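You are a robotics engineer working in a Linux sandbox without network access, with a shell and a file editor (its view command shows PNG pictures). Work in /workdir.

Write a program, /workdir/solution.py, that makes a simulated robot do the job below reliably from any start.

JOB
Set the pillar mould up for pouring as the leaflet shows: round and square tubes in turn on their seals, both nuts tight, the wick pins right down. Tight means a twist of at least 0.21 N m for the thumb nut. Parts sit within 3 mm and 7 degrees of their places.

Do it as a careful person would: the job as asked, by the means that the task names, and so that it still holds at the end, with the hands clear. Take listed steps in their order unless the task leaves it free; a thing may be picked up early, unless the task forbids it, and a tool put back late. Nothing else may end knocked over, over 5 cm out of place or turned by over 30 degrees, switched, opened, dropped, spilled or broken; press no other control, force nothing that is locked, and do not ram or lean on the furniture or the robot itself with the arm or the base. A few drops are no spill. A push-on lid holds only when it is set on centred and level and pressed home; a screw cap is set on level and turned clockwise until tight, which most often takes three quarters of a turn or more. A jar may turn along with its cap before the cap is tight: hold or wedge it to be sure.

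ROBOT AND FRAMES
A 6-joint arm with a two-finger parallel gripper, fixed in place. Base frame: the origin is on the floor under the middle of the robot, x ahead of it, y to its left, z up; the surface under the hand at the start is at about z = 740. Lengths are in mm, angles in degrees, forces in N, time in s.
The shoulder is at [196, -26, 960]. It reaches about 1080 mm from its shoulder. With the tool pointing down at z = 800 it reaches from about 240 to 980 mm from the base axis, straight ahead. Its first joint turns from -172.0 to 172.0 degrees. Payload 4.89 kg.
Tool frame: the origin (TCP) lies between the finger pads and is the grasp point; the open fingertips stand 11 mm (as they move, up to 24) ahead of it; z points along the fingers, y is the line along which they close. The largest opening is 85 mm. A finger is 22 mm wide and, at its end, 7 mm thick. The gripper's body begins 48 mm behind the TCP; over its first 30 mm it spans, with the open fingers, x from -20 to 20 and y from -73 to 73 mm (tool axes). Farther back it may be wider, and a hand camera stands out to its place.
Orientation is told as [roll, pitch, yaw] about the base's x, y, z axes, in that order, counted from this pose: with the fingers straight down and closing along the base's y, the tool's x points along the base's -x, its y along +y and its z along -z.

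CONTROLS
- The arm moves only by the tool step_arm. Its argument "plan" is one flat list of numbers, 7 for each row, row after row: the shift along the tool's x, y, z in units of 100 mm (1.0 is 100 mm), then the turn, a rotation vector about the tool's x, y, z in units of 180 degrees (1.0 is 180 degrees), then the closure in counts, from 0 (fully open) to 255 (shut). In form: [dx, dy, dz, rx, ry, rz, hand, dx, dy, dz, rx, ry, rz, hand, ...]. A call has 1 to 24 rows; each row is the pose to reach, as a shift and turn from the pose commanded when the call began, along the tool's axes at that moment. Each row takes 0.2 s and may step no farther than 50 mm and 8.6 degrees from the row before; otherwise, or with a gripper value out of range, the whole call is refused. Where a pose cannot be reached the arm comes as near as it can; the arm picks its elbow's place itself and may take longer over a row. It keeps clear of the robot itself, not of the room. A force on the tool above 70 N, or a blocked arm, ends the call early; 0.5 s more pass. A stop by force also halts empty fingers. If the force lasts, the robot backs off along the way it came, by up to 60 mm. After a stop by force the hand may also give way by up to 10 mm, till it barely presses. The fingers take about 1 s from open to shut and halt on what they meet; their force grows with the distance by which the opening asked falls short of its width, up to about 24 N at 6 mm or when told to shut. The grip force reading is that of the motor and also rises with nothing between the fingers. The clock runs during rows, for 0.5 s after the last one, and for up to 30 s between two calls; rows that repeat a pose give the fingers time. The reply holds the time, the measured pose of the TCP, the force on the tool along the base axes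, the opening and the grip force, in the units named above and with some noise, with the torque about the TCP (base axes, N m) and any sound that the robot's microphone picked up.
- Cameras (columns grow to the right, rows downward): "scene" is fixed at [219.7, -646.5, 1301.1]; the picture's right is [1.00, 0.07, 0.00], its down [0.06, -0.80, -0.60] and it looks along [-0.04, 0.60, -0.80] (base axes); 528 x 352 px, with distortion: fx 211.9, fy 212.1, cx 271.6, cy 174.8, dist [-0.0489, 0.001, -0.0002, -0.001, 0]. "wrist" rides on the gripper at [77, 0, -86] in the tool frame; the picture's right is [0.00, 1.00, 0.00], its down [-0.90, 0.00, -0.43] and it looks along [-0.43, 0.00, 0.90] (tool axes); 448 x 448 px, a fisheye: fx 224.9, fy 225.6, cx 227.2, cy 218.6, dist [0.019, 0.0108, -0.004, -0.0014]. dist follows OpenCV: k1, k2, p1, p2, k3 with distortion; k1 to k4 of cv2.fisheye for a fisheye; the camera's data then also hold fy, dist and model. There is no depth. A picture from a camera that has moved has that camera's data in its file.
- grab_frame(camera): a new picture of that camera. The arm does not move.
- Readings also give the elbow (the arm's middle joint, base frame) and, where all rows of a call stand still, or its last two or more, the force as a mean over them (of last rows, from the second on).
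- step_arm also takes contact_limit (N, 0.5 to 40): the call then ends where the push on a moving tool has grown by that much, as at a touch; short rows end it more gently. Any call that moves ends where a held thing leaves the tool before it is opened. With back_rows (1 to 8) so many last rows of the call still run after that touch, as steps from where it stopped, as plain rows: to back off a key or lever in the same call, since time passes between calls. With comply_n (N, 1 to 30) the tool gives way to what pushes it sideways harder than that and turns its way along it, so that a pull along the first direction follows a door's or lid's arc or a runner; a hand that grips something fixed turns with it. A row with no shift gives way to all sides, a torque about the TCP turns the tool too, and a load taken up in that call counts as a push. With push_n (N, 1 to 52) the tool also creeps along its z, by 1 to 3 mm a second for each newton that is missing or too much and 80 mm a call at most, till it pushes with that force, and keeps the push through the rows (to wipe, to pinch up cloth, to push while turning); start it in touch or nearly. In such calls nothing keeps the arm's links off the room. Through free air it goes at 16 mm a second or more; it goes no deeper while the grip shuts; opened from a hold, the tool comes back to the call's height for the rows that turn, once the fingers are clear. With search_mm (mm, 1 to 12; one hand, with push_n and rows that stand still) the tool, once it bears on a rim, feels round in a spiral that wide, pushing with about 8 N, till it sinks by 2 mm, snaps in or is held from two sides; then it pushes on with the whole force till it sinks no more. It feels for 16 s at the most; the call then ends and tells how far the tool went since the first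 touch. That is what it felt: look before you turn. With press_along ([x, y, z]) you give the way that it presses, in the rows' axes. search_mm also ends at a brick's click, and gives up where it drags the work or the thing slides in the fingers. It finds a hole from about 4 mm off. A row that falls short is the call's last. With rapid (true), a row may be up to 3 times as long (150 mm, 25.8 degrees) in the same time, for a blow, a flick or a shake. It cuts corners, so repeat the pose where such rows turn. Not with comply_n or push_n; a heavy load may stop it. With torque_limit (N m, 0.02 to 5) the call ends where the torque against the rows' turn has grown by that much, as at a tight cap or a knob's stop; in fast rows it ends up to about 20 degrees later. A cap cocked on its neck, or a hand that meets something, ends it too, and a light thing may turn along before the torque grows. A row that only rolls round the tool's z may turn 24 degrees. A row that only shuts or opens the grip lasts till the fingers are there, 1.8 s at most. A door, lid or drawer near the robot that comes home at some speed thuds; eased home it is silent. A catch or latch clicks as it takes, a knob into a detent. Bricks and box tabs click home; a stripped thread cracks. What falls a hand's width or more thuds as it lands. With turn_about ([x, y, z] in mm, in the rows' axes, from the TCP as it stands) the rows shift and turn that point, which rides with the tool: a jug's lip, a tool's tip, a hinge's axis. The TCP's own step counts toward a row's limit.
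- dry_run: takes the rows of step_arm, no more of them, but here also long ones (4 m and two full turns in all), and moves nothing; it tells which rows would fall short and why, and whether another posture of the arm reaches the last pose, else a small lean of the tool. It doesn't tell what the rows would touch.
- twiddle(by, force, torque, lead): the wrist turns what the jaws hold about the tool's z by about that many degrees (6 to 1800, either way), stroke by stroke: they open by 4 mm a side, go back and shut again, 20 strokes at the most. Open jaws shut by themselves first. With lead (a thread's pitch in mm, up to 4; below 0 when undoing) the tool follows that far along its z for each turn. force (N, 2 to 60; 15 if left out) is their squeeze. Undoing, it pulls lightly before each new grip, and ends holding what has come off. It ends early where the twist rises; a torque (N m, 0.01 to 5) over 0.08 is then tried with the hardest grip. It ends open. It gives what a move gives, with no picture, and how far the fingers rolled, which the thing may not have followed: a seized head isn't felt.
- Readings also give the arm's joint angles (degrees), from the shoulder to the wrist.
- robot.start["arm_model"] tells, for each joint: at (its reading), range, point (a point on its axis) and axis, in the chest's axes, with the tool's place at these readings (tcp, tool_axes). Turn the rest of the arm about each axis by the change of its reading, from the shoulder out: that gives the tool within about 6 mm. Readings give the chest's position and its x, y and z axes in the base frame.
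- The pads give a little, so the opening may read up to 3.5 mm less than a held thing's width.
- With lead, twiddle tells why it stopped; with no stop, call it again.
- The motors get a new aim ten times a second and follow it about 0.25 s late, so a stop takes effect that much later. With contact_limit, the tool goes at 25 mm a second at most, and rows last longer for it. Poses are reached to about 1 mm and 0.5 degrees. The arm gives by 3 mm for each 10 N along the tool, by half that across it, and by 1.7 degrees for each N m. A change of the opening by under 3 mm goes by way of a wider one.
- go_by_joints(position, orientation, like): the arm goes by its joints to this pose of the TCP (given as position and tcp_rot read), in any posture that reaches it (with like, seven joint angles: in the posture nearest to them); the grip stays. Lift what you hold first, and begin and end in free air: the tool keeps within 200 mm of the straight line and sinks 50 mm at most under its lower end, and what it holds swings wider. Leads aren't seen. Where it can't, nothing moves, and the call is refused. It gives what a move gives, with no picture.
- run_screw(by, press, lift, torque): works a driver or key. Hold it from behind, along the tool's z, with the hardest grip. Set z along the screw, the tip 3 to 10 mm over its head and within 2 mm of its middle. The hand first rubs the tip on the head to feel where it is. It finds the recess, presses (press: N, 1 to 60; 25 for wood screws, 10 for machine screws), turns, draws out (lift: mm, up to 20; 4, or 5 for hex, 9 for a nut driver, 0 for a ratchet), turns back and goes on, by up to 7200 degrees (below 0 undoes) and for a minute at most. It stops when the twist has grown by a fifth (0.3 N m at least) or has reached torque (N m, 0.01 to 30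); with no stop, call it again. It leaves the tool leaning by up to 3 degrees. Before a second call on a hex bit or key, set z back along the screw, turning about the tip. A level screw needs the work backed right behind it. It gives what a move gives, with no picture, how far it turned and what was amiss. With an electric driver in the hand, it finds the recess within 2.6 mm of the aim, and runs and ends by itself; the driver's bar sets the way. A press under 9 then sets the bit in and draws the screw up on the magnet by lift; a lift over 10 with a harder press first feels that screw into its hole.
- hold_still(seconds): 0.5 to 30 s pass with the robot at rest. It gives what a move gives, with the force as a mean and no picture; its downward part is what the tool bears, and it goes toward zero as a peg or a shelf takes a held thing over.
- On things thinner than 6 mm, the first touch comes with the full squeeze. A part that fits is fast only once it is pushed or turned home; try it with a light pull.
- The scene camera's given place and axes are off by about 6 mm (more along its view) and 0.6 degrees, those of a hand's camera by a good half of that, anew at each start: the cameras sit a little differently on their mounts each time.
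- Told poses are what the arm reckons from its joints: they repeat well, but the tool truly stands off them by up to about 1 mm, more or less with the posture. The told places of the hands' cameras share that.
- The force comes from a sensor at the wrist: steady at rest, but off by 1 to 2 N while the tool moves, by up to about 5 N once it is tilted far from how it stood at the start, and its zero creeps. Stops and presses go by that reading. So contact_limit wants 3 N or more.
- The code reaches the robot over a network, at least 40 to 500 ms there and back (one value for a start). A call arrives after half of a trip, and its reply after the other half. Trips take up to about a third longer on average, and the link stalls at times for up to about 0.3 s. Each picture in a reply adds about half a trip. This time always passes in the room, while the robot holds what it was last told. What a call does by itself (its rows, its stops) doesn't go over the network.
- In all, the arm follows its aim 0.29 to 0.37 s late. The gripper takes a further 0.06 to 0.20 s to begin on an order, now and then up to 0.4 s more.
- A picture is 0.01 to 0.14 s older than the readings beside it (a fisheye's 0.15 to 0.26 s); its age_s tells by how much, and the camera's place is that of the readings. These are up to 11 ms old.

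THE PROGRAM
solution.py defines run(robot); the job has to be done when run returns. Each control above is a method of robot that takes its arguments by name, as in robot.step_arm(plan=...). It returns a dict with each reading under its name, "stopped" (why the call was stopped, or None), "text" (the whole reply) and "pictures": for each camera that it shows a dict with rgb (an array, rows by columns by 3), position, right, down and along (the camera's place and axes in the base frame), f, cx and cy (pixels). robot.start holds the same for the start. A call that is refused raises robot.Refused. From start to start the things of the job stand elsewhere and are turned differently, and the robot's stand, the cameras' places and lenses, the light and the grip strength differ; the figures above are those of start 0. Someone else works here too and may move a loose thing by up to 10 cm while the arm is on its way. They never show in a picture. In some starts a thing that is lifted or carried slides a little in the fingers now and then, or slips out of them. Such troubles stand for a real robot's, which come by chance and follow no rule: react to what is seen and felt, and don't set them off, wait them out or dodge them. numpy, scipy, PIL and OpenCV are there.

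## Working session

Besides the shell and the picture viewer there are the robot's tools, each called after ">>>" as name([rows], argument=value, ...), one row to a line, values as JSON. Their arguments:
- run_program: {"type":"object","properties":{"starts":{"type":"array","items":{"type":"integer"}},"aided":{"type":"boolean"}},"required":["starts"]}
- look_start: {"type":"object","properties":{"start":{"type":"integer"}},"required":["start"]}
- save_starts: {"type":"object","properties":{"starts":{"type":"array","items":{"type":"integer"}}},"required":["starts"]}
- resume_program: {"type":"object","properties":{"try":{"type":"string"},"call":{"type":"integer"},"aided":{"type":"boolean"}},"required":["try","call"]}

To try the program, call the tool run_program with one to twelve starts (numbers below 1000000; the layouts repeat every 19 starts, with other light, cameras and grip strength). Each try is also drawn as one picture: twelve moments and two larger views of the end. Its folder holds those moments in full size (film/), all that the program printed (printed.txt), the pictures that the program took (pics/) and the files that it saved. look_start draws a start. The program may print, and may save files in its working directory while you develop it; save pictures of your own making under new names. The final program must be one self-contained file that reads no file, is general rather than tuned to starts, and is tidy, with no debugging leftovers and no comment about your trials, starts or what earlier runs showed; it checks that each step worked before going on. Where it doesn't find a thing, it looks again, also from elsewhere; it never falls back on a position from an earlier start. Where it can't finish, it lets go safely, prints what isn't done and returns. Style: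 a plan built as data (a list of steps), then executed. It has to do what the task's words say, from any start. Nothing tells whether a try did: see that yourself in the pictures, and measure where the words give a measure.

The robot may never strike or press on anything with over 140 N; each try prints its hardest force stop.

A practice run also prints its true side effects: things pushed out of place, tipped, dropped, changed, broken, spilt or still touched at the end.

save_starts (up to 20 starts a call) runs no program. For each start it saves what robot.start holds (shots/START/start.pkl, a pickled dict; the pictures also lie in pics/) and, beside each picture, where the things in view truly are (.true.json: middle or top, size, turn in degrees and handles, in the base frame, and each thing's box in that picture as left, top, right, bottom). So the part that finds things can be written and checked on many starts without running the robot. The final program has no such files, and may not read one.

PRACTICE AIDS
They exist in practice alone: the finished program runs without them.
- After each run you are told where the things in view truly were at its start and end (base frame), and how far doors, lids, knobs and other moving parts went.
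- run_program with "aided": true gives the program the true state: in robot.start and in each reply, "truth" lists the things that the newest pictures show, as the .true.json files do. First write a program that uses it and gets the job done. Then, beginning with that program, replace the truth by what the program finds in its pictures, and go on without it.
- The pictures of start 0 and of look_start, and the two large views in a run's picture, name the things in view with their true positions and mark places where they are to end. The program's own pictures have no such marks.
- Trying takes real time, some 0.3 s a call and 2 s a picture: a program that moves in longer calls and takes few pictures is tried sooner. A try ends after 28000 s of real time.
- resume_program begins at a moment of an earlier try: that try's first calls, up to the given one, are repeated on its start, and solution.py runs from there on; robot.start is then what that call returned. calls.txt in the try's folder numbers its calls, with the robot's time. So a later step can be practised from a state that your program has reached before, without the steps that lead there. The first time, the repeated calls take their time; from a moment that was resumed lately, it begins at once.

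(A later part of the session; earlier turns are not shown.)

```bash
cd /workdir && cat dev/fitbase.py && cat dev/show.py dev/multi.py dev/crop.py && cat solution.py | tail -60; ls runs; ls runs/009_start0
```

```text
import sys; sys.path.insert(0,'dev')
from geo import *
d=pickle.load(open('runs/004_start1/shots.pkl','rb'))
names=['b-49','b41','b100','b-139','bt1','bs','bs2','bl','bl2','bl3','bar']
pics=[d[n]['pictures']['wrist'] for n in names]
def model(x,c):
    bx,by,yaw,P,a,b,z0,zt,zc=x[:9]
    R=rz(yaw); o=np.array([bx,by,740]); cl=R.T@(c-o)
    pts=[];T=[];N=[]
    for i in range(-2,3):
        for n in ([1,0,0],[-1,0,0],[0,1,0],[0,-1,0]):
            n=np.array(n,float); t=np.array([-n[1],n[0],0]); cen=np.array([i*P,0,0])
            for r,sg in ((a,-1),(b,1)):
                if sg==1 and n[0]!=0 and i*n[0]!=2: continue
                vis=((cl-cen)@n-r)*sg>0
                z=z0 if vis else (zt if sg==1 else zc)
                for s in np.linspace(-18,18,7):
                    pts.append(cen+n*r+t*s+[0,0,z]);T.append(t);N.append(n*sg)
    return np.array(pts)@R.T+o,np.array(T)@R.T,np.array(N)@R.T
def measure(cam,P,T,N,rng):
    uv=cam.proj(P); t=cam.proj(P+T*.1)-uv; n=np.stack([t[:,1],-t[:,0]],1); n/=np.linalg.norm(n,axis=1)[:,None]
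    n*=np.sign(((cam.proj(P+N*.1)-uv)*n).sum(1))[:,None]
    g=cam.rgb.astype(float).mean(2)
    s=np.arange(-rng-1,rng+1.01,.25)
    q=uv[:,None]+s[None,:,None]*n[:,None]
    pr=ndi.map_coordinates(g,[q[...,1],q[...,0]],order=3,mode='nearest')
    gr=ndi.gaussian_filter1d(pr,2,axis=1,order=1)*4
    k=gr[:,4:-4].argmax(1)+4; i=np.arange(len(k))
    a,b,c=gr[i,k-1],gr[i,k],gr[i,k+1]
    off=s[k]+.25*np.clip((a-c)/(2*(a-2*b+c)-1e-9),-1,1)
    steep=(cam.c[2]-P[:,2])/np.maximum(1e-3,np.abs(((cam.c-P)*N).sum(1)))>1
    ok=free(uv)&(b>8)&steep
    return uv+off[:,None]*n,n,ok
for fitintr in (0,1):
    x=np.array([658,-412,41,58,23.5,26.5,14,19,17.]+[0]*11+[0])
    for it,rng in enumerate((6,4,3,2,1.5,1.5)):
        obs=[]
        for p in pics:
            cam=Cam(p,x[9:15],x[15:20]); obs.append(measure(cam,*model(x,cam.c),rng))
        def res(x,sep=False):
            out=[]
            for p,(m,n,ok) in zip(pics,obs):
                cam=Cam(p,x[9:15],x[15:20]); out.append((((cam.proj(model(x,cam.c)[0])-m)*n).sum(1)+x[20])[ok])
            if sep: return out
            return np.concatenate(out+[x[9:12]/30,x[12:15]/3,x[15:20]*(.01 if fitintr else 1000)])
        r=least_squares(res,x,loss='soft_l1',f_scale=.3,max_nfev=8); x=r.x
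    print(np.round(x,2)); print([round(float(np.sqrt(np.mean(o**2))),2) for o in res(x,True)],[round(float(np.median(abs(o))),2) for o in res(x,True)])
    if not fitintr: np.save('dev/x1.npy',x)
import sys,pickle,cv2,numpy as np
d=pickle.load(open(sys.argv[1]+'/shots.pkl','rb'))
names=sys.argv[3:] or list(d)
k=float(sys.argv[2])
ims=[]
for n in names:
    p=list(d[n]['pictures'].values())[0]
    im=cv2.resize(p['rgb'][:,:,::-1],(int(448*k),int(448*k)),interpolation=cv2.INTER_CUBIC)
    cv2.putText(im,n,(5,25),0,1,(0,0,255),2); ims.append(im)
c=max(1,int(1800//(448*k)))
while len(ims)%c and len(ims)>c: ims.append(ims[0]*0)
cv2.imwrite('/workdir/v/a.png',np.vstack([np.hstack(ims[i:i+c]) for i in range(0,len(ims),c)]))
import sys,pickle,cv2,numpy as np,glob
k=float(sys.argv[1]); names=sys.argv[2].split(',')
ims=[]
for r in sys.argv[3:]:
    d=pickle.load(open(r+'/shots.pkl','rb'))
    for n in names:
        p=list(d[n]['pictures'].values())[0]
        im=cv2.resize(p['rgb'][:380,:,::-1],None,fx=k,fy=k,interpolation=cv2.INTER_CUBIC)
        cv2.putText(im,r.split('start')[1]+n,(5,25),0,.8,(0,0,255),2); ims.append(im)
c=max(1,int(1800//(448*k)))
while len(ims)%c and len(ims)>c: ims.append(ims[0]*0)
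cv2.imwrite('/workdir/v/a.png',np.vstack([np.hstack(ims[i:i+c]) for i in range(0,len(ims),c)]))
import sys,pickle,cv2,numpy as np
d=pickle.load(open(sys.argv[1]+'/shots.pkl','rb'))
ims=[]
S=580
for a in sys.argv[2:]:
    n,x,y,h=a.split(','); x,y,h=int(x),int(y),int(h)
    p=list(d[n]['pictures'].values())[0]
    k=S/(2*h)
    M=np.array([[k,0,S/2-k*x],[0,k,S/2-k*y]])
    im=cv2.warpAffine(p['rgb'][:,:,::-1],M,(S,S),flags=cv2.INTER_CUBIC)
    im=(255*(im/255.)**0.7).astype(np.uint8)
    cv2.putText(im,a,(5,25),0,.7,(0,0,255),2); ims.append(im)
c=3
while len(ims)%c and len(ims)>c: ims.append(ims[0]*0)
cv2.imwrite('/workdir/v/a.png',np.vstack([np.hstack(ims[i:i+c]) for i in range(0,len(ims),c)]))
            out.append((round(float(np.linalg.norm(d)),2),round(float(np.linalg.norm(rv)),2)))
            if i==it or (np.linalg.norm(d)<tol and np.linalg.norm(rv)<tol): break
            s.last=s.r.step_arm(plan=[float(x) for k in range(1,n+1) for x in [*(gain*d*k/n/100),*(gain*rv*k/n/180),s.hand]])
        if log: print(n,gain,out)
    def grip(s,gap,hold=0):
        s.hand=int(np.clip(round((85.2-gap)/0.3325),0,255)); s.last=s.r.step_arm(plan=[0,0,0,0,0,0,s.hand]*(1+hold))
    def dz(s,d,step=3,**kw):
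        n=int(np.ceil(abs(d)/step)); s.last=s.r.step_arm(plan=[x for k in range(1,n+1) for x in [0,0,d*k/n/100,0,0,0,s.hand]],**kw)
    def still(s,t=.5): s.last=s.r.hold_still(seconds=t)
Z=np.array([0,0,1.])
class Arm2(Arm):
    """tracks the commanded pose"""
    def __init__(s,robot):
        super().__init__(robot)
        if 'position' not in s.last: s.still()
        s.cp=s.p; s.cR=s.R
    def say(s,tag):
        r=s.last; print(tag,'t',r['time_s'],r['position'],r['tcp_rot'],'e',np.round(s.p-s.cp,1),np.round(Rot.from_matrix(s.R@s.cR.T).as_rotvec(degrees=True),2),'F',r.get('mean force',r['wrist_force']),'T',r['ft_torque'],'gap',r['finger_gap'],r['grasp_force'],'j6',r['joint angles'][-1],(r['stopped'] or '')[:50])
    def extra(s):
        print('   |'+' | '.join(l for l in s.last['text'].split('\n') if l.split(':')[0] not in ('time_s', 'position', 'tcp_rot', 'wrist_force', 'ft_torque', 'finger_gap', 'grasp_force', 'joint angles', 'elbow', "joints allow a turn about the tool's z of", 'chest position', 'chest axes')))
    @property
    def yaw(s):
        j=s.last['joint angles']; y=s.last['tcp_rot'][2]; return y+360*round((j[0]-j[-1]-y)/360)
    def sync(s,p,yaw):
        s.last=s.r.go_by_joints(position=[float(x) for x in p],orientation=[0,0,float(yaw)],like=s.last['joint angles']); s.cp=np.array(p,float); s.cR=ori(yaw=yaw)
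    def go(s,p,yaw=None,hand=None,step=45,hold=0,**kw):
        if hand is not None: s.hand=hand
        p=np.array(p,float)
        if yaw is not None and abs(yaw-s.yaw)>170: s.go((s.cp+p)/2,(yaw+s.yaw)/2)
        R=s.cR if yaw is None else ori(yaw=yaw)
        d=s.cR.T@(p-s.cp); rv=Rot.from_matrix(s.cR.T@R).as_rotvec(degrees=True)
        n=int(max(1,np.ceil(np.linalg.norm(d)/step),np.ceil(np.linalg.norm(rv)/8.3))); n=min(n,24-hold)
        rows=[list(d*k/n/100)+list(rv*k/n/180)+[s.hand] for k in range(1,n+1)]
        rows+=[rows[-1]]*hold
        s.last=s.r.step_arm(plan=[float(x) for r in rows for x in r],**kw)
        if 'push_n' in kw or 'comply_n' in kw: s.cp=s.p; s.cR=s.R
        elif s.last['stopped']:
            e=(p-s.cp)/np.linalg.norm(p-s.cp); s.cp=s.cp+e*((s.p-s.cp)@e); s.cR=R
        else: s.cp=p; s.cR=R
import time
B=np.array([658.43,-411.28,740.]); by=40.65; u=np.array([np.cos(np.radians(by)),np.sin(np.radians(by)),0]); v=np.array([u[1],-u[0],0])
def run(robot):
    a=Arm2(robot); T=robot.start['truth']
    get=lambda n:[t for t in T if t['name']==n]
    def near(p):
        q=np.array(p['centre'][:2])-[60,0]; return q*min(1,880/np.linalg.norm(q))+[60,0]
    b=get('mould base')[0]; B=np.array([*b['centre'][:2],740]); by=b['yaw']+180
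    bear=np.degrees(np.arctan2(B[1],B[0]))
    a.go(B*[.95,.95,1]+340*Z,bear,hold=1); a.shot('hi')
    a.go(B+170*Z,by-90,hold=1); a.shot('c0')
    a.go(B+170*Z,by); a.go(B+70*Z,hold=1); a.shot('c1')
    a.go(B+70*Z,by-90,hold=1); a.shot('c2')
    a.go(B+70*Z,by-180,hold=1); a.shot('c3')
    a.go(B+170*Z)
    p=get('wick pin')[1]; a.go([*near(p),900],by-180,hand=150,hold=1); a.shot('p0')
    a.go([*near(p),900],by-90,hold=1); a.shot('p1')
    p=get('square mould seal')[-1]; a.go([*near(p),900],by-90,hand=60,hold=1); a.shot('s0')
    p=get('square mould tube')[0]; a.go([*near(p),900],by-90,hold=1); a.shot('t0')
    p=get('square mould tube')[-1]; a.go([*near(p),920],by-90,hold=1); a.shot('t1')
    if np.linalg.norm(a.p-a.cp)>3: a.say('far'); a.extra()
002_start1
003_start1
004_start1
005_start1
006_start1
007_start1
008_start1
009_start0
009_start11
009_start13
009_start2
009_start5
009_start6
calls.txt
film
film.png
pics
printed.txt
shots.pkl
solution.py
```

```bash
cd /workdir && python3 dev/multi.py 1.3 hi runs/009_start{0,2,5,6,11,13} && cp v/a.png v/b.png && python3 dev/multi.py 1 c0,c1,c2,c3,p0,p1,s0,t0,t1 runs/009_start2; python3 -c "
import pickle
d=pickle.load(open('shots/2/start.pkl','rb'))
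for k,v in d.items():
    if k=='pictures':
        for c,p in v.items(): print(c,{a:b for a,b in p.items() if a!='rgb'})
    else: print(k,v)
"; ls shots/2 shots/2/pics
```

```text
stopped None
text time_s: 0.0
position: [551.3, 98.6, 1014.9]
tcp_rot: [0.0, 0.0, 0.1]
wrist_force: [0.0, 0.0, 0.0]
ft_torque: [0.0, 0.0, 0.0]
finger_gap: 85.1
grasp_force: 0.1
joint angles: [-4.2, 1.7, 0.0, 107.4, 109.1, 90.0, -4.2]
elbow: [73.1, 6.0, 1385.1]
chest position: [-0.0, 0.1, 960.0]
chest axes: [[1.0, 0.0004, 0.0], [-0.0004, 1.0, 0.0], [0.0, 0.0, 1.0]]
time_s 0.0
position [551.3, 98.6, 1014.9]
tcp_rot [0.0, 0.0, 0.1]
wrist_force [0.0, 0.0, 0.0]
ft_torque [0.0, 0.0, 0.0]
finger_gap 85.1
grasp_force 0.1
joint angles [-4.2, 1.7, 0.0, 107.4, 109.1, 90.0, -4.2]
elbow [73.1, 6.0, 1385.1]
chest position [-0.0, 0.1, 960.0]
chest axes [[1.0, 0.0004, 0.0], [-0.0004, 1.0, 0.0], [0.0, 0.0, 1.0]]
scene {'position': array([ 224.3, -499.9, 1461.9]), 'right': array([ 0.039 , -0.9992,  0.    ]), 'down': array([-0.666 , -0.026 , -0.7455]), 'along': array([ 0.7449,  0.0291, -0.6665]), 'f': 237.0, 'cx': 271.6, 'cy': 174.8, 'fy': 237.1, 'dist': array([-0.0489,  0.001 , -0.0002, -0.001 ,  0.    ]), 'model': 'radial', 'age_s': 0.121}
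wrist {'position': array([ 474.9,   99.7, 1100.6]), 'right': array([-0.e+00,  1.e+00, -6.e-04]), 'down': array([9.029e-01, 2.000e-04, 4.300e-01]), 'along': array([ 4.300e-01, -5.000e-04, -9.029e-01]), 'f': 224.9, 'cx': 227.2, 'cy': 218.6, 'fy': 225.6, 'dist': array([ 0.019 ,  0.0108, -0.004 , -0.0014]), 'model': 'fisheye', 'age_s': 0.162}
arm_model {'at': [-4.16, 1.68, 0.0, 107.37, 109.08, 90.02, -4.2], 'range': [[-170.0, 170.0], [-95.0, 112.0], [0.0, 0.0], [2.0, 164.0], [-66.0, 273.0], [-170.0, 170.0], [-175.0, 175.0]], 'point': [[60.0, 0.0, 0.0], [70.0, 137.6, 0.0], [70.0, 137.6, 0.0], [72.9, 6.1, 424.8], [442.5, -20.8, 296.9], [451.7, 105.9, 296.9], [551.5, 98.6, 197.0]], 'axis': [[0.0, 0.0, 1.0], [0.0726, 0.9974, 0.0], [0.0, 0.0, 0.0], [0.0726, 0.9974, 0.0], [-0.0726, -0.9974, 0.0], [-0.9974, 0.0726, -0.0006], [0.0005, -0.0004, -1.0]], 'slides': [False, False, False, False, False, False, False], 'tcp': [551.6, 98.5, 54.9], 'tool_axes': [[-1.0, -0.0007, -0.0005], [-0.0007, 1.0, -0.0004], [0.0005, -0.0004, -1.0]]}
shots/2:
pics
start.pkl

shots/2/pics:
000_scene.json
000_scene.png
000_scene.true.json
000_wrist.json
000_wrist.png
000_wrist.true.json
```

View /workdir/v/b.png

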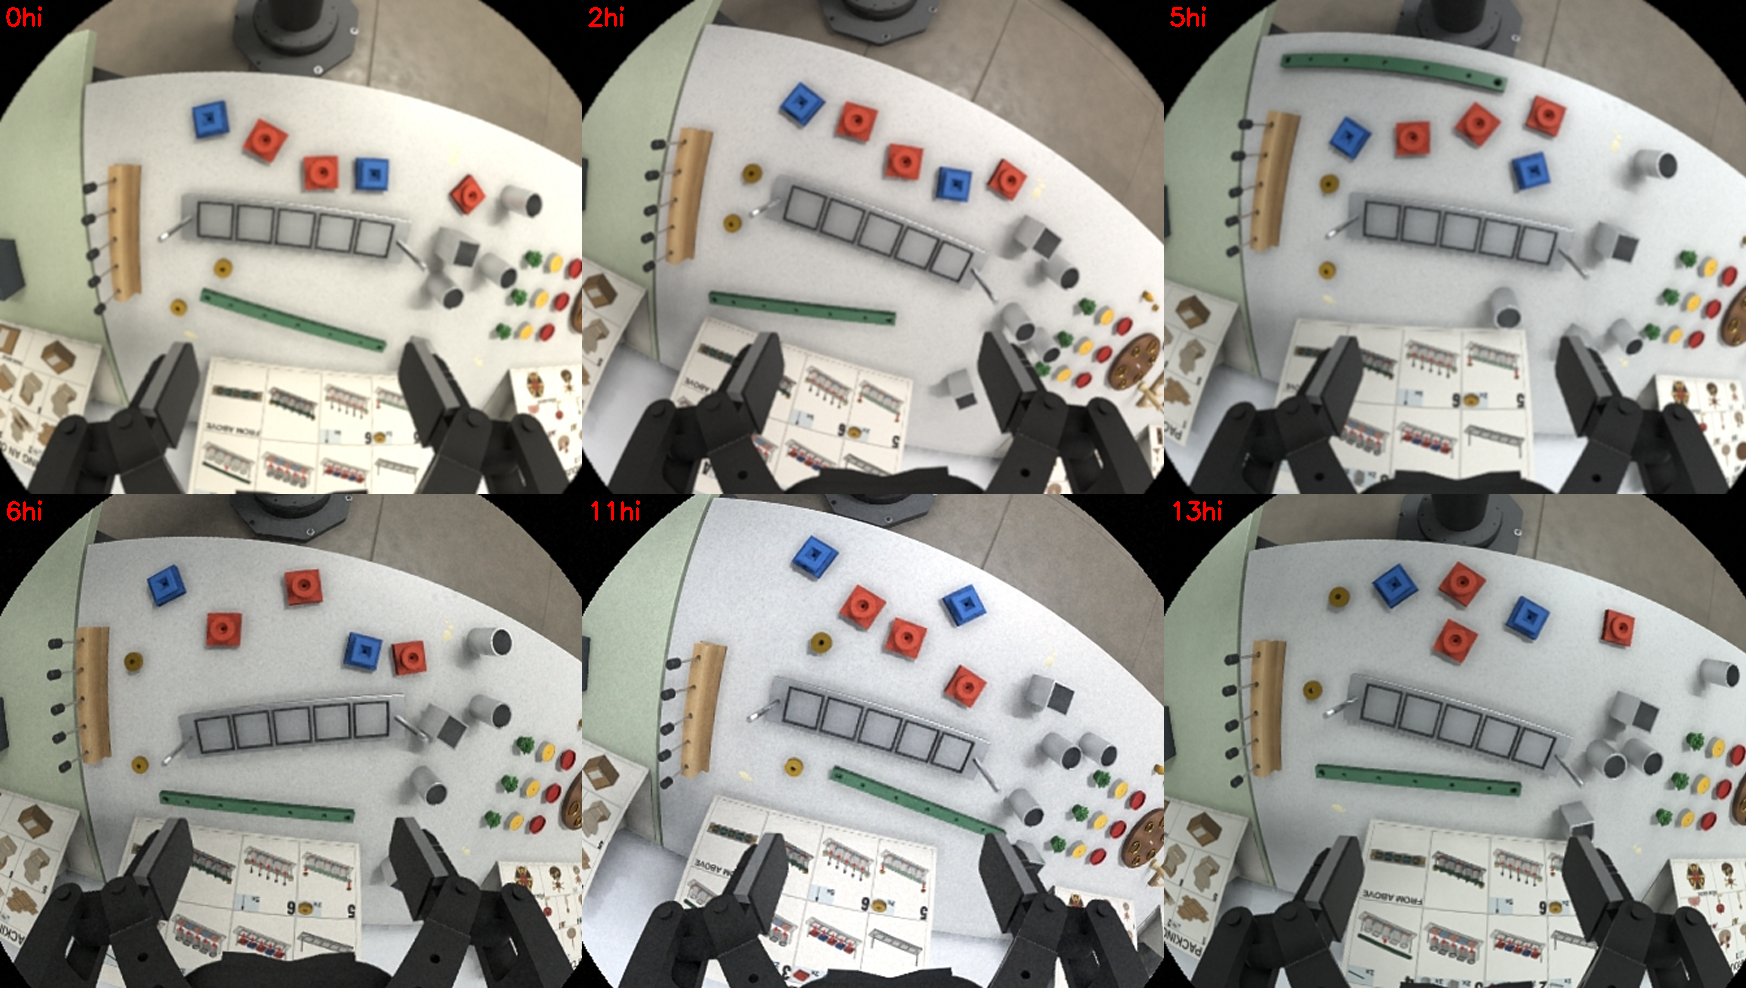

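View /workdir/v/a.png

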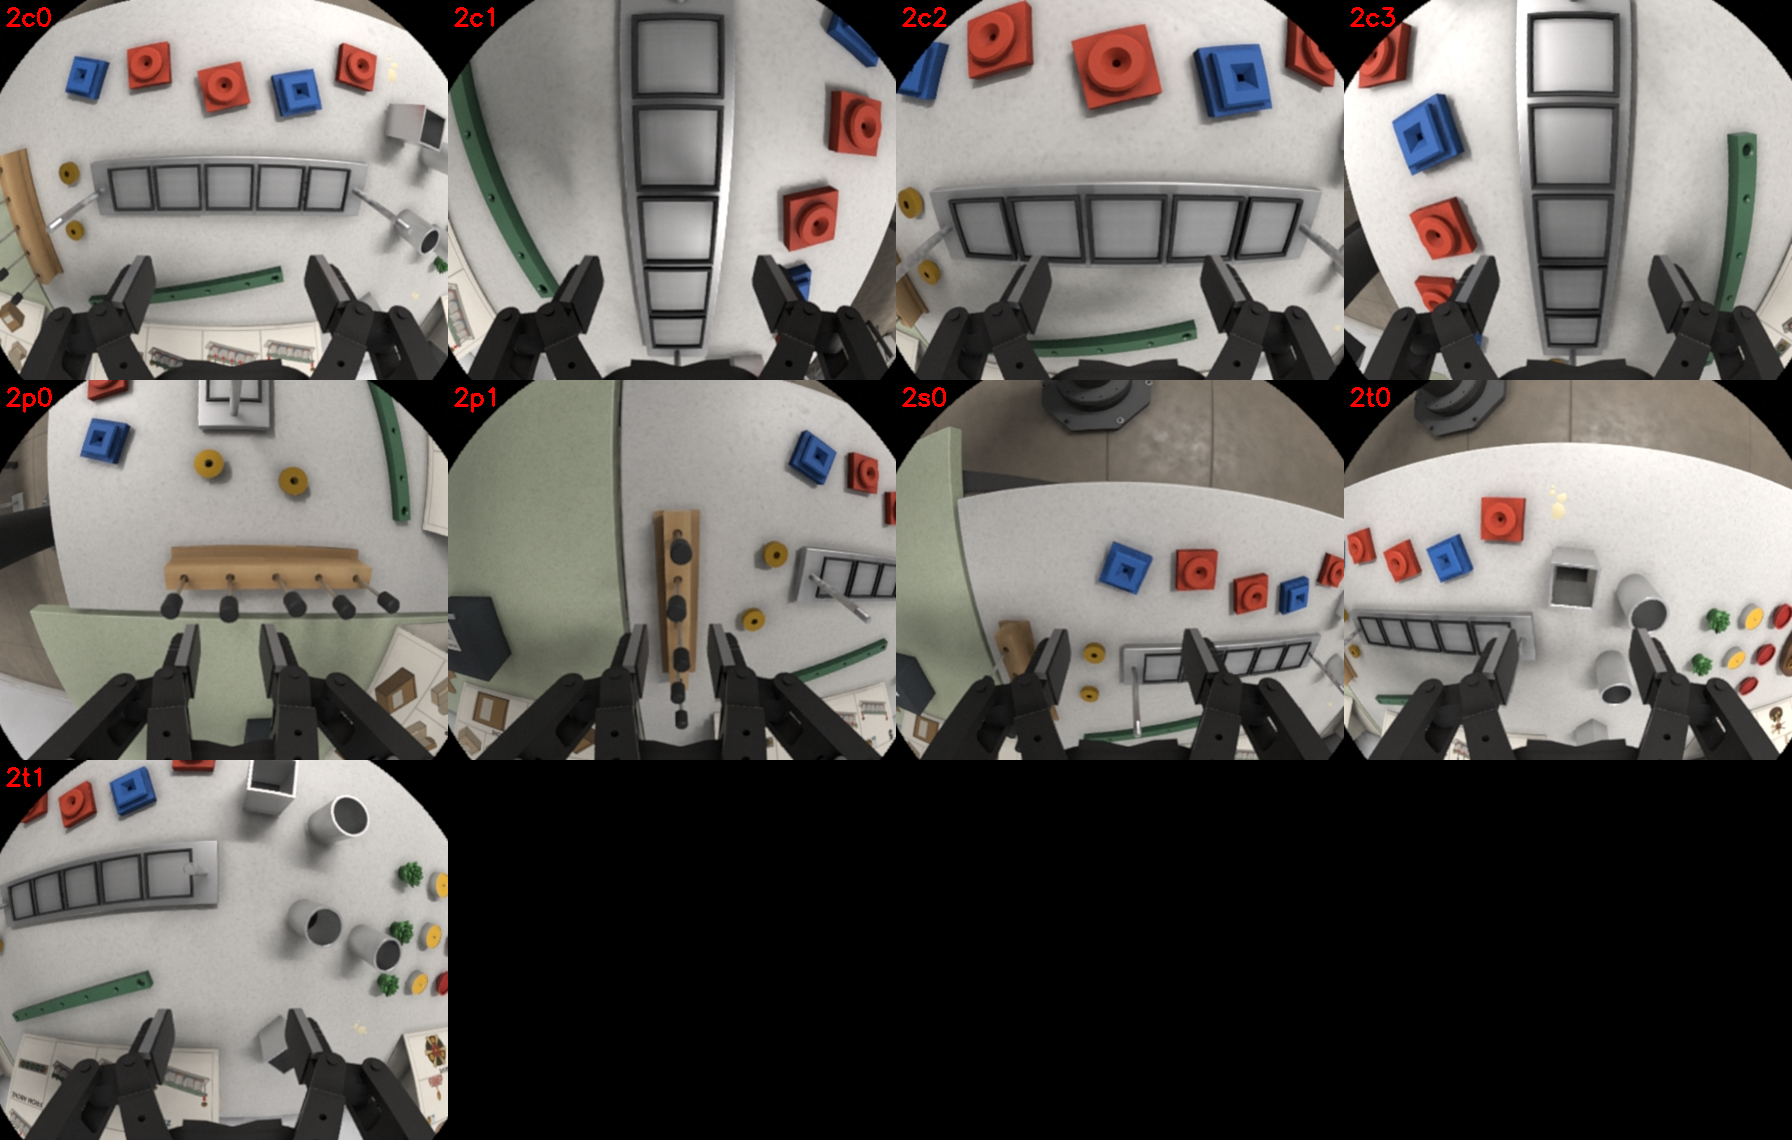

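```bash
cd /workdir && python3 -c "
import pickle,cv2,numpy as np
ims=[]
for i in range(19):
    d=pickle.load(open(f'shots/{i}/start.pkl','rb'))
    print(i,d['position'],d['tcp_rot'],d['joint angles'][0],d['chest position'],np.round(d['pictures']['scene']['position']))
    a=cv2.resize(d['pictures']['wrist']['rgb'][:352],(224,176),interpolation=cv2.INTER_AREA); b=cv2.resize(d['pictures']['scene']['rgb'],(264,176),interpolation=cv2.INTER_AREA)
    im=np.hstack([a,b])[:,:,::-1].copy(); cv2.putText(im,str(i),(3,20),0,.7,(0,0,255),2); ims.append(im)
ims.append(ims[0]*0)
cv2.imwrite('v/b.png',np.vstack([np.hstack(ims[i:i+4]) for i in range(0,20,4)]))
"; python3 dev/multi.py 1 s0a,s0b,s0c,s0d,t0a,t0b,t0c,t0d,t1a,t1b,t1c,t1d runs/005_start1
```

```text
0 [109.3, -463.1, 1000.7] [0.0, 0.0, 0.0] -100.7 [0.2, -0.0, 960.1] [ 220. -646. 1301.]
1 [463.7, -356.6, 1016.7] [0.0, 0.0, 0.0] -55.9 [-0.0, 0.2, 960.0] [ 401. -647. 1301.]
2 [551.3, 98.6, 1014.9] [0.0, 0.0, 0.1] -4.2 [-0.0, 0.1, 960.0] [ 224. -500. 1462.]
3 [142.0, -612.2, 1040.4] [0.1, 0.1, 0.0] -94.9 [-0.2, -0.1, 960.0] [ 399.  644. 1304.]
4 [552.2, 94.0, 996.1] [0.0, 0.0, 0.0] -4.7 [0.2, -0.1, 960.0] [ 223. -647. 1301.]
5 [559.9, 17.2, 1026.4] [0.0, 0.1, 0.1] -13.6 [0.1, 0.0, 960.1] [ 223.  646. 1303.]
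6 [408.6, -147.5, 995.6] [-0.1, 0.0, 0.1] -43.7 [0.0, -0.1, 960.1] [ 222. -647. 1302.]
7 [474.2, -191.6, 1023.0] [0.0, 0.0, 0.1] -41.9 [-0.2, 0.2, 960.1] [ 222. -648. 1461.]
8 [360.6, -370.5, 1055.4] [0.0, 0.0, 0.1] -67.3 [0.0, 0.1, 959.9] [ 224. -649. 1301.]
9 [559.0, -161.0, 1028.0] [0.0, 0.0, 0.1] -32.7 [0.1, -0.0, 960.0] [ 220. -647. 1462.]
10 [526.7, 127.1, 1089.5] [0.0, 0.0, 0.1] -0.9 [0.0, -0.0, 960.1] [ 222. -646. 1302.]
11 [234.7, -500.8, 1008.3] [0.1, 0.0, 0.0] -85.4 [0.0, 0.1, 960.0] [ 401.  646. 1462.]
12 [76.5, -469.2, 1042.8] [0.0, 0.0, 0.0] -104.6 [-0.1, -0.1, 960.3] [ 399. -648. 1461.]
13 [289.3, -489.9, 1026.3] [0.0, 0.0, 0.0] -79.3 [0.1, 0.0, 960.2] [ 402. -648. 1298.]
14 [149.7, -583.6, 1035.5] [0.0, 0.0, 0.0] -94.4 [-0.0, 0.1, 959.9] [ 400. -499. 1460.]
15 [559.9, -27.7, 1072.6] [0.0, 0.0, 0.0] -18.7 [0.0, -0.1, 960.1] [ 403. -648. 1299.]
16 [589.8, 91.9, 1042.9] [0.0, 0.0, 0.0] -4.6 [0.0, -0.1, 959.9] [  53.  645. 1302.]
17 [143.6, -538.1, 1082.7] [0.0, 0.0, 0.0] -95.4 [-0.1, -0.0, 960.1] [ 401.  644. 1302.]
18 [538.0, -226.6, 1053.5] [-0.1, 0.0, 0.1] -40.0 [-0.1, 0.1, 960.0] [ 400. -646. 1296.]
```

View /workdir/v/b.png

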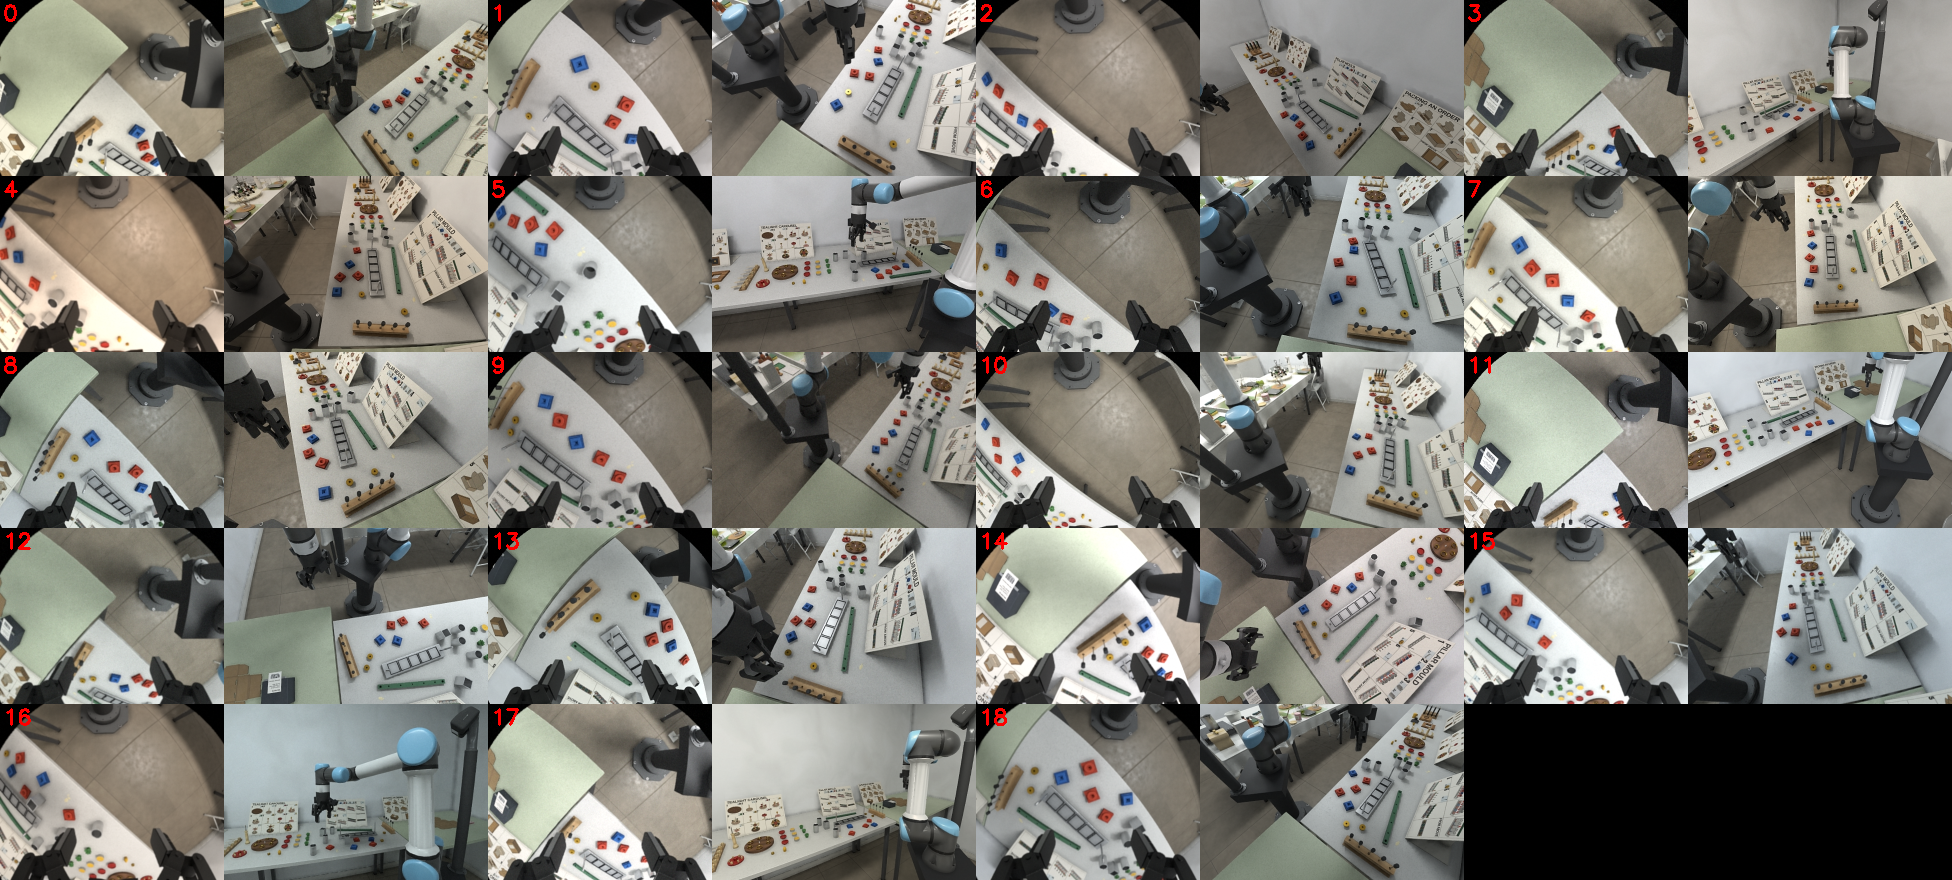

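View /workdir/v/a.png

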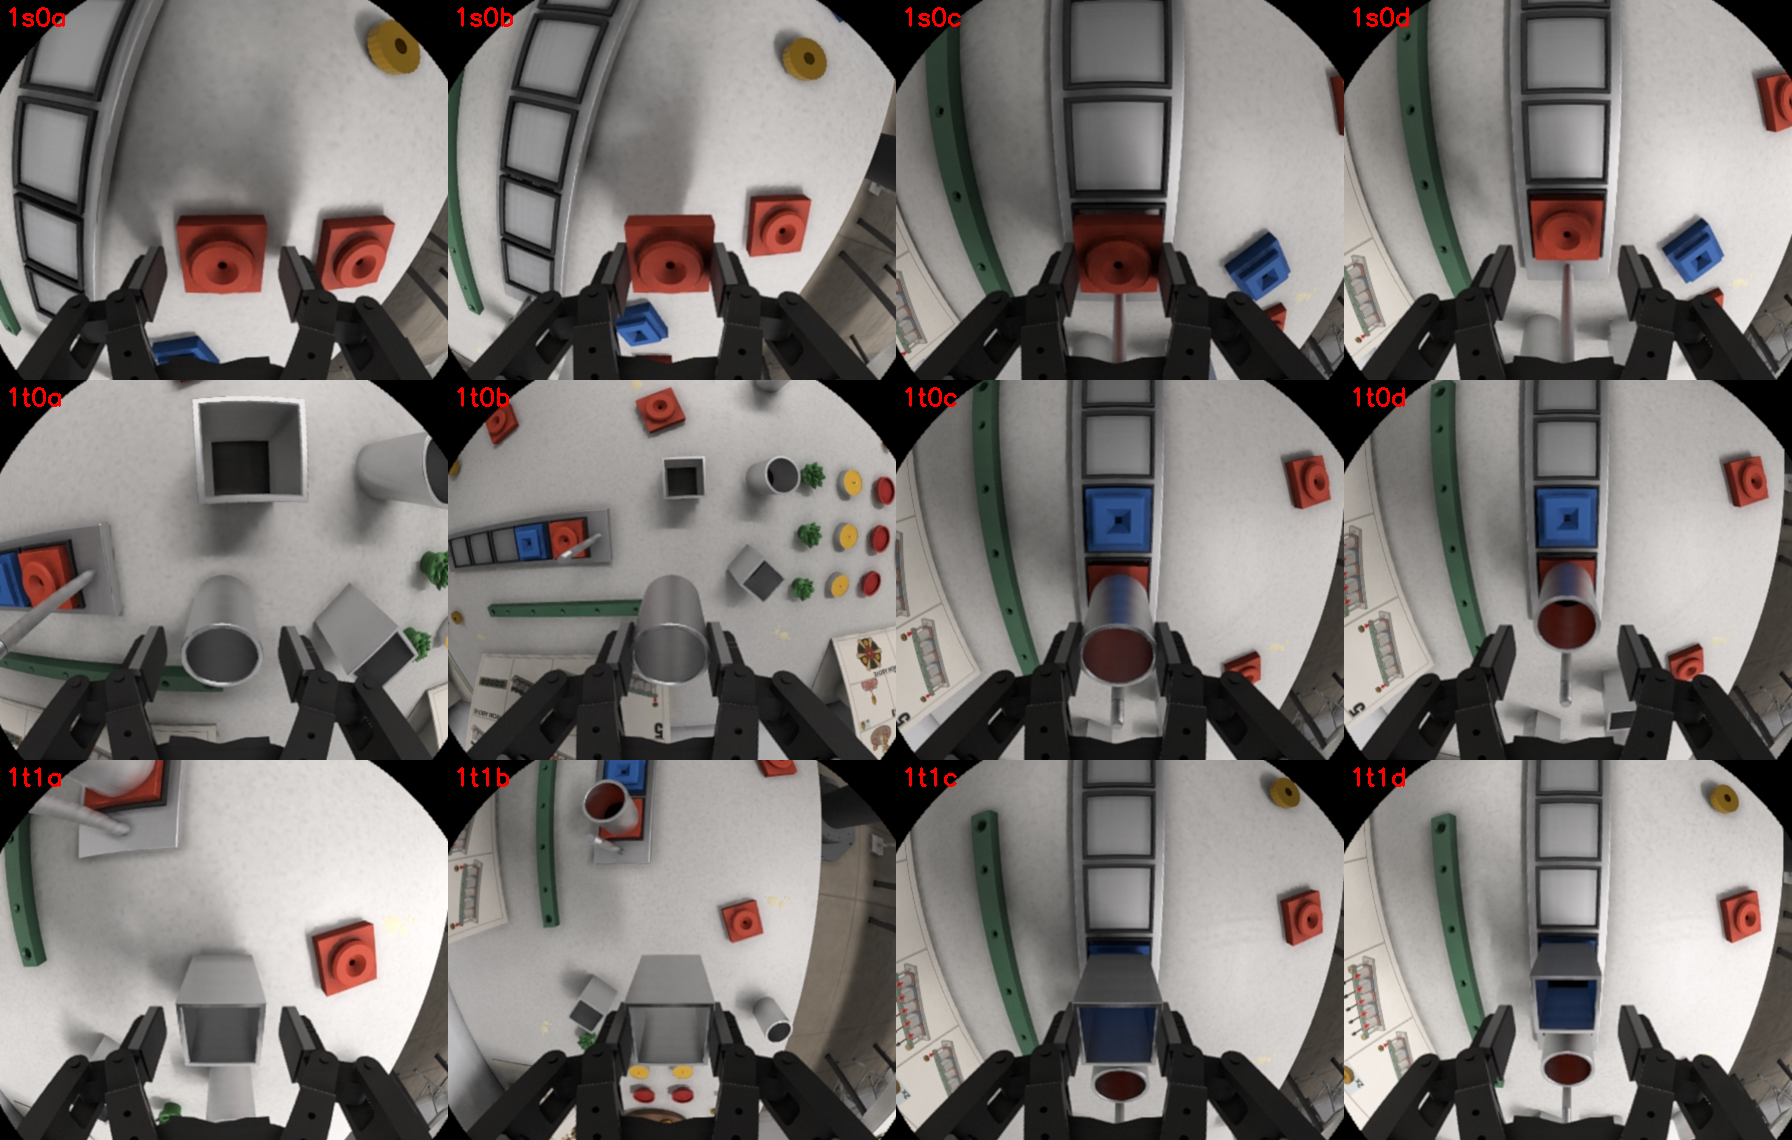

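```bash
cd /workdir && mkdir -p src && cat > src/a_geometry.py <<'EOF'
"""Sets the pillar mould up for pouring: seals, tubes, clamp bar, thumb nuts and wick pins.

Lengths are in mm and angles in degrees. A pose is a 4 x 4 matrix in the robot's base frame.
"""
import itertools
from dataclasses import dataclass, field
from functools import cached_property, lru_cache

import cv2
import numpy as np
from scipy import ndimage
from scipy.optimize import least_squares
from scipy.spatial import ConvexHull
from scipy.spatial.transform import Rotation

TABLE = 740.0
UP = np.array([0.0, 0.0, 1.0])


# ---------------------------------------------------------------- geometry

def shift(x=0.0, y=0.0, z=0.0):
    pose = np.eye(4)
    pose[:3, 3] = x, y, z
    return pose


def turn(x=0.0, y=0.0, z=0.0):
    pose = np.eye(4)
    pose[:3, :3] = cv2.Rodrigues(np.radians([x, y, z]))[0]
    return pose


def on_table(x, y, yaw=0.0, height=0.0):
    return shift(x, y, TABLE + height) @ turn(z=yaw)


def hand_down(x, y, yaw, height):
    """The tool's pose with the fingers straight down and the TCP at a height over the table."""
    return on_table(x, y, yaw, height) @ turn(y=180)


def place(pose, points):
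    return np.asarray(points, float) @ pose[:3, :3].T + pose[:3, 3]


def inverse(pose):
    return np.linalg.inv(pose)


def length(vectors):
    return np.linalg.norm(vectors, axis=-1)


def unit(vectors):
    return vectors / np.maximum(length(vectors), 1e-9)[..., None]


def bearing(vector):
    return float(np.degrees(np.arctan2(vector[1], vector[0])))


def angle_between(a, b):
    return float(np.degrees(np.arccos(np.clip(unit(a) @ unit(b), -1, 1))))


def apart(a, b):
    """The level distance between two poses."""
    return float(length(a[:2, 3] - b[:2, 3]))


def circle(radius, z, corners=32):
    angles = np.arange(corners) * 2 * np.pi / corners
    return np.c_[radius * np.cos(angles), radius * np.sin(angles), np.full(corners, float(z))]


def oblong(x0, x1, y0, y1, z):
    return np.array([[x0, y0, z], [x1, y0, z], [x1, y1, z], [x0, y1, z]], float)


def square(half, z):
    return oblong(-half, half, -half, half, z)


def along_loop(loop, spacing):
    """Evenly spaced points on a closed polygon, and its direction at each."""
    sides = np.roll(loop, -1, axis=0) - loop
    ends = np.cumsum(length(sides))
    count = max(12, int(ends[-1] / spacing))
    way = (np.arange(count) + 0.5) * ends[-1] / count
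    side = np.searchsorted(ends, way)
    directions = unit(sides[side])
    return loop[side] + sides[side] - directions * (ends[side] - way)[:, None], directions


class Solid:
    """The convex hull of some polygons."""

    def __init__(self, *loops):
        self.loops = loops
        self.corners = np.vstack(loops)
        planes = np.unique(np.round(ConvexHull(self.corners).equations, 5), axis=0)
        self.normals, self.offsets = planes[:, :3], planes[:, 3]

    def distance(self, points):
        """How far at least the points lie outside; below 0 inside."""
        return (points @ self.normals.T + self.offsets).max(axis=1)

    def entry(self, eye, points, margin):
        """The share of the way from the eye to each point at which the solid is met, or inf."""
        start = self.normals @ eye + self.offsets - margin
        rate = (points - eye) @ self.normals.T
        rate[np.abs(rate) < 1e-9] = 1e-9
        enters = np.where(rate < 0, -start / rate, 0).max(axis=1)
        leaves = np.where(rate > 0, -start / rate, np.inf).min(axis=1)
        return np.where(enters < leaves, enters, np.inf)

    def outline(self, eye):
        """The corners that make up the silhouette, anticlockwise as seen from the eye."""
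        rays = self.corners - eye
        ahead = unit(unit(rays).mean(axis=0))
        across = unit(np.cross(ahead, np.eye(3)[np.abs(ahead).argmin()]))
        flat = rays @ np.c_[across, np.cross(across, ahead)] / (rays @ ahead)[:, None]
        return self.corners[cv2.convexHull(np.float32(1000 * flat), returnPoints=False)[:, 0]]

    @cached_property
    def skin(self):
        """Points all over the sides and the top."""
        low, high = self.loops[0], self.loops[-1]
        shares = np.linspace(0, 1, 2 + int(length(high[0] - low[0]) / 10))
        loops = [low + share * (high - low) for share in shares] + [(high + high.mean(axis=0)) / 2]
        return np.vstack([self.corners] + [along_loop(loop, 7)[0] for loop in loops])


def block(x0, x1, y0, y1, z0, z1):
    return Solid(oblong(x0, x1, y0, y1, z0), oblong(x0, x1, y0, y1, z1))


def rod(radius, z0, z1, x=0.0):
    return Solid(circle(radius, z0) + [x, 0, 0], circle(radius, z1) + [x, 0, 0])


EOF
python3 - <<'EOF'
import pickle,json,glob
import numpy as np
for r in ['003','004','005','006','007','008']:
    d=pickle.load(open(f'/workdir/runs/{r}_start1/shots.pkl','rb')); print(r,[(k,round(v.get('gap',-1))) for k,v in d.items()])
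d=pickle.load(open(f'/workdir/runs/009_start2/shots.pkl','rb'))
print(d['p1']['truth'][:2])
zs={}
for f in glob.glob('/workdir/shots/*/pics/*.true.json'):
    t=json.load(open(f))
    t=t if isinstance(t,list) else t.get('things')
    for x in t: zs.setdefault(x['name'],set()).add((x.get('centre') or x.get('top'))[2])
print(zs)
EOF
python3 dev/show.py runs/004_start1 1 h0 h60 h120 h170 h215 h255 2>&1 | tail -1
```

```text
003 [('over', -1), ('leaf', -1), ('leaf2', -1), ('leaf3', -1), ('base', -1), ('seal', -1), ('sc', -1), ('seal2', -1), ('pins', -1), ('tubes', -1)]
004 [('b-49', -1), ('b41', -1), ('b100', -1), ('b-139', -1), ('b-190', -1), ('bt1', -1), ('bt2', -1), ('bt3', -1), ('bt4', -1), ('bs', -1), ('bs2', -1), ('bl', -1), ('bl2', -1), ('bl3', -1), ('bar', -1), ('bar2', -1), ('n0', -1), ('n1', -1), ('n2', -1), ('n3', -1), ('s1', -1), ('s2', -1), ('p0', -1), ('p1', -1), ('p2', -1), ('h0', -1), ('h50', -1), ('h100', -1), ('h128', -1), ('h150', -1), ('h180', -1), ('h200', -1), ('h230', -1), ('h255', -1), ('sc', -1)]
005 [('s0a', 65), ('s0b', 46), ('s0c', 46), ('s0s', 46), ('s0d', 60), ('s1a', 65), ('s1b', 46), ('s1c', 46), ('s1s', 46), ('s1d', 60), ('t0a', 65), ('t0b', 42), ('t0c', 42), ('t0d', 60), ('t1a', 66), ('t1b', 42), ('t1c', 42), ('t1d', 60)]
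006 [('s2c', 46), ('s3c', 46), ('s4c', 46), ('t2c', 41), ('t2d', 60), ('t3c', 42), ('t3d', 60), ('t4c', 42), ('t4d', 60), ('bar0', 42), ('bar1', 42)]
007 [('b0', 42), ('b1', 20), ('b2', 20), ('b2s', 20), ('b3', 40), ('n0', 49), ('n1', 29), ('n2', 29), ('n30', 44), ('n31', 44), ('n32', 44)]
008 [('n0a', 29), ('n0b', 29), ('n0c', 38), ('n0s0', 37), ('n0s1', 37), ('n0s2', 38), ('n0s3', 38), ('n0s4', 37), ('n0s5', 37), ('n0s6', 38), ('n0t', 38), ('n0e', 44), ('n1a', 10), ('n1b', 10), ('n1c', 37), ('n1s0', 37), ('n1s1', 37), ('n1s2', 37), ('n1s3', 37), ('n1s4', 37), ('n1s5', 37), ('n1s6', 37), ('n1s7', 37), ('n1s8', 38), ('n1s9', 38), ('n1s10', 38), ('n1s11', 38), ('n1t', 38), ('n1e', 38), ('p-2a', 35), ('p-2b', 0), ('p-2c', 0), ('p-2d', 0), ('p-2e', 35), ('p-1a', 39), ('p-1b', 0), ('p-1c', 0), ('p-1d', 0), ('p-1e', 35)]
[{'name': 'mould base', 'centre': [722.0, -310.0, 800.0], 'size': [340.0, 70.0, 120.0], 'yaw': -134.0, 'tilt': 0, 'foot_top_z': [740.0, 860.0]}, {'name': 'round mould seal', 'centre': [716.0, -102.0, 750.0], 'size': [46.0, 46.0, 21.0], 'yaw': -140.0, 'tilt': 0, 'foot_top_z': [740.0, 761.0]}]
{'mould base': {800.0}, 'round mould seal': {750.0}, 'round mould tube': {772.0}, 'wick pin': {799.0}, 'square mould seal': {750.0}, 'square mould tube': {772.0}, 'clamp bar': {747.0}, 'thumb nut': {747.0}, 'pin holder': {760.0}, 'succulent ornament': {755.0}}
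KeyError: 'h60'
```

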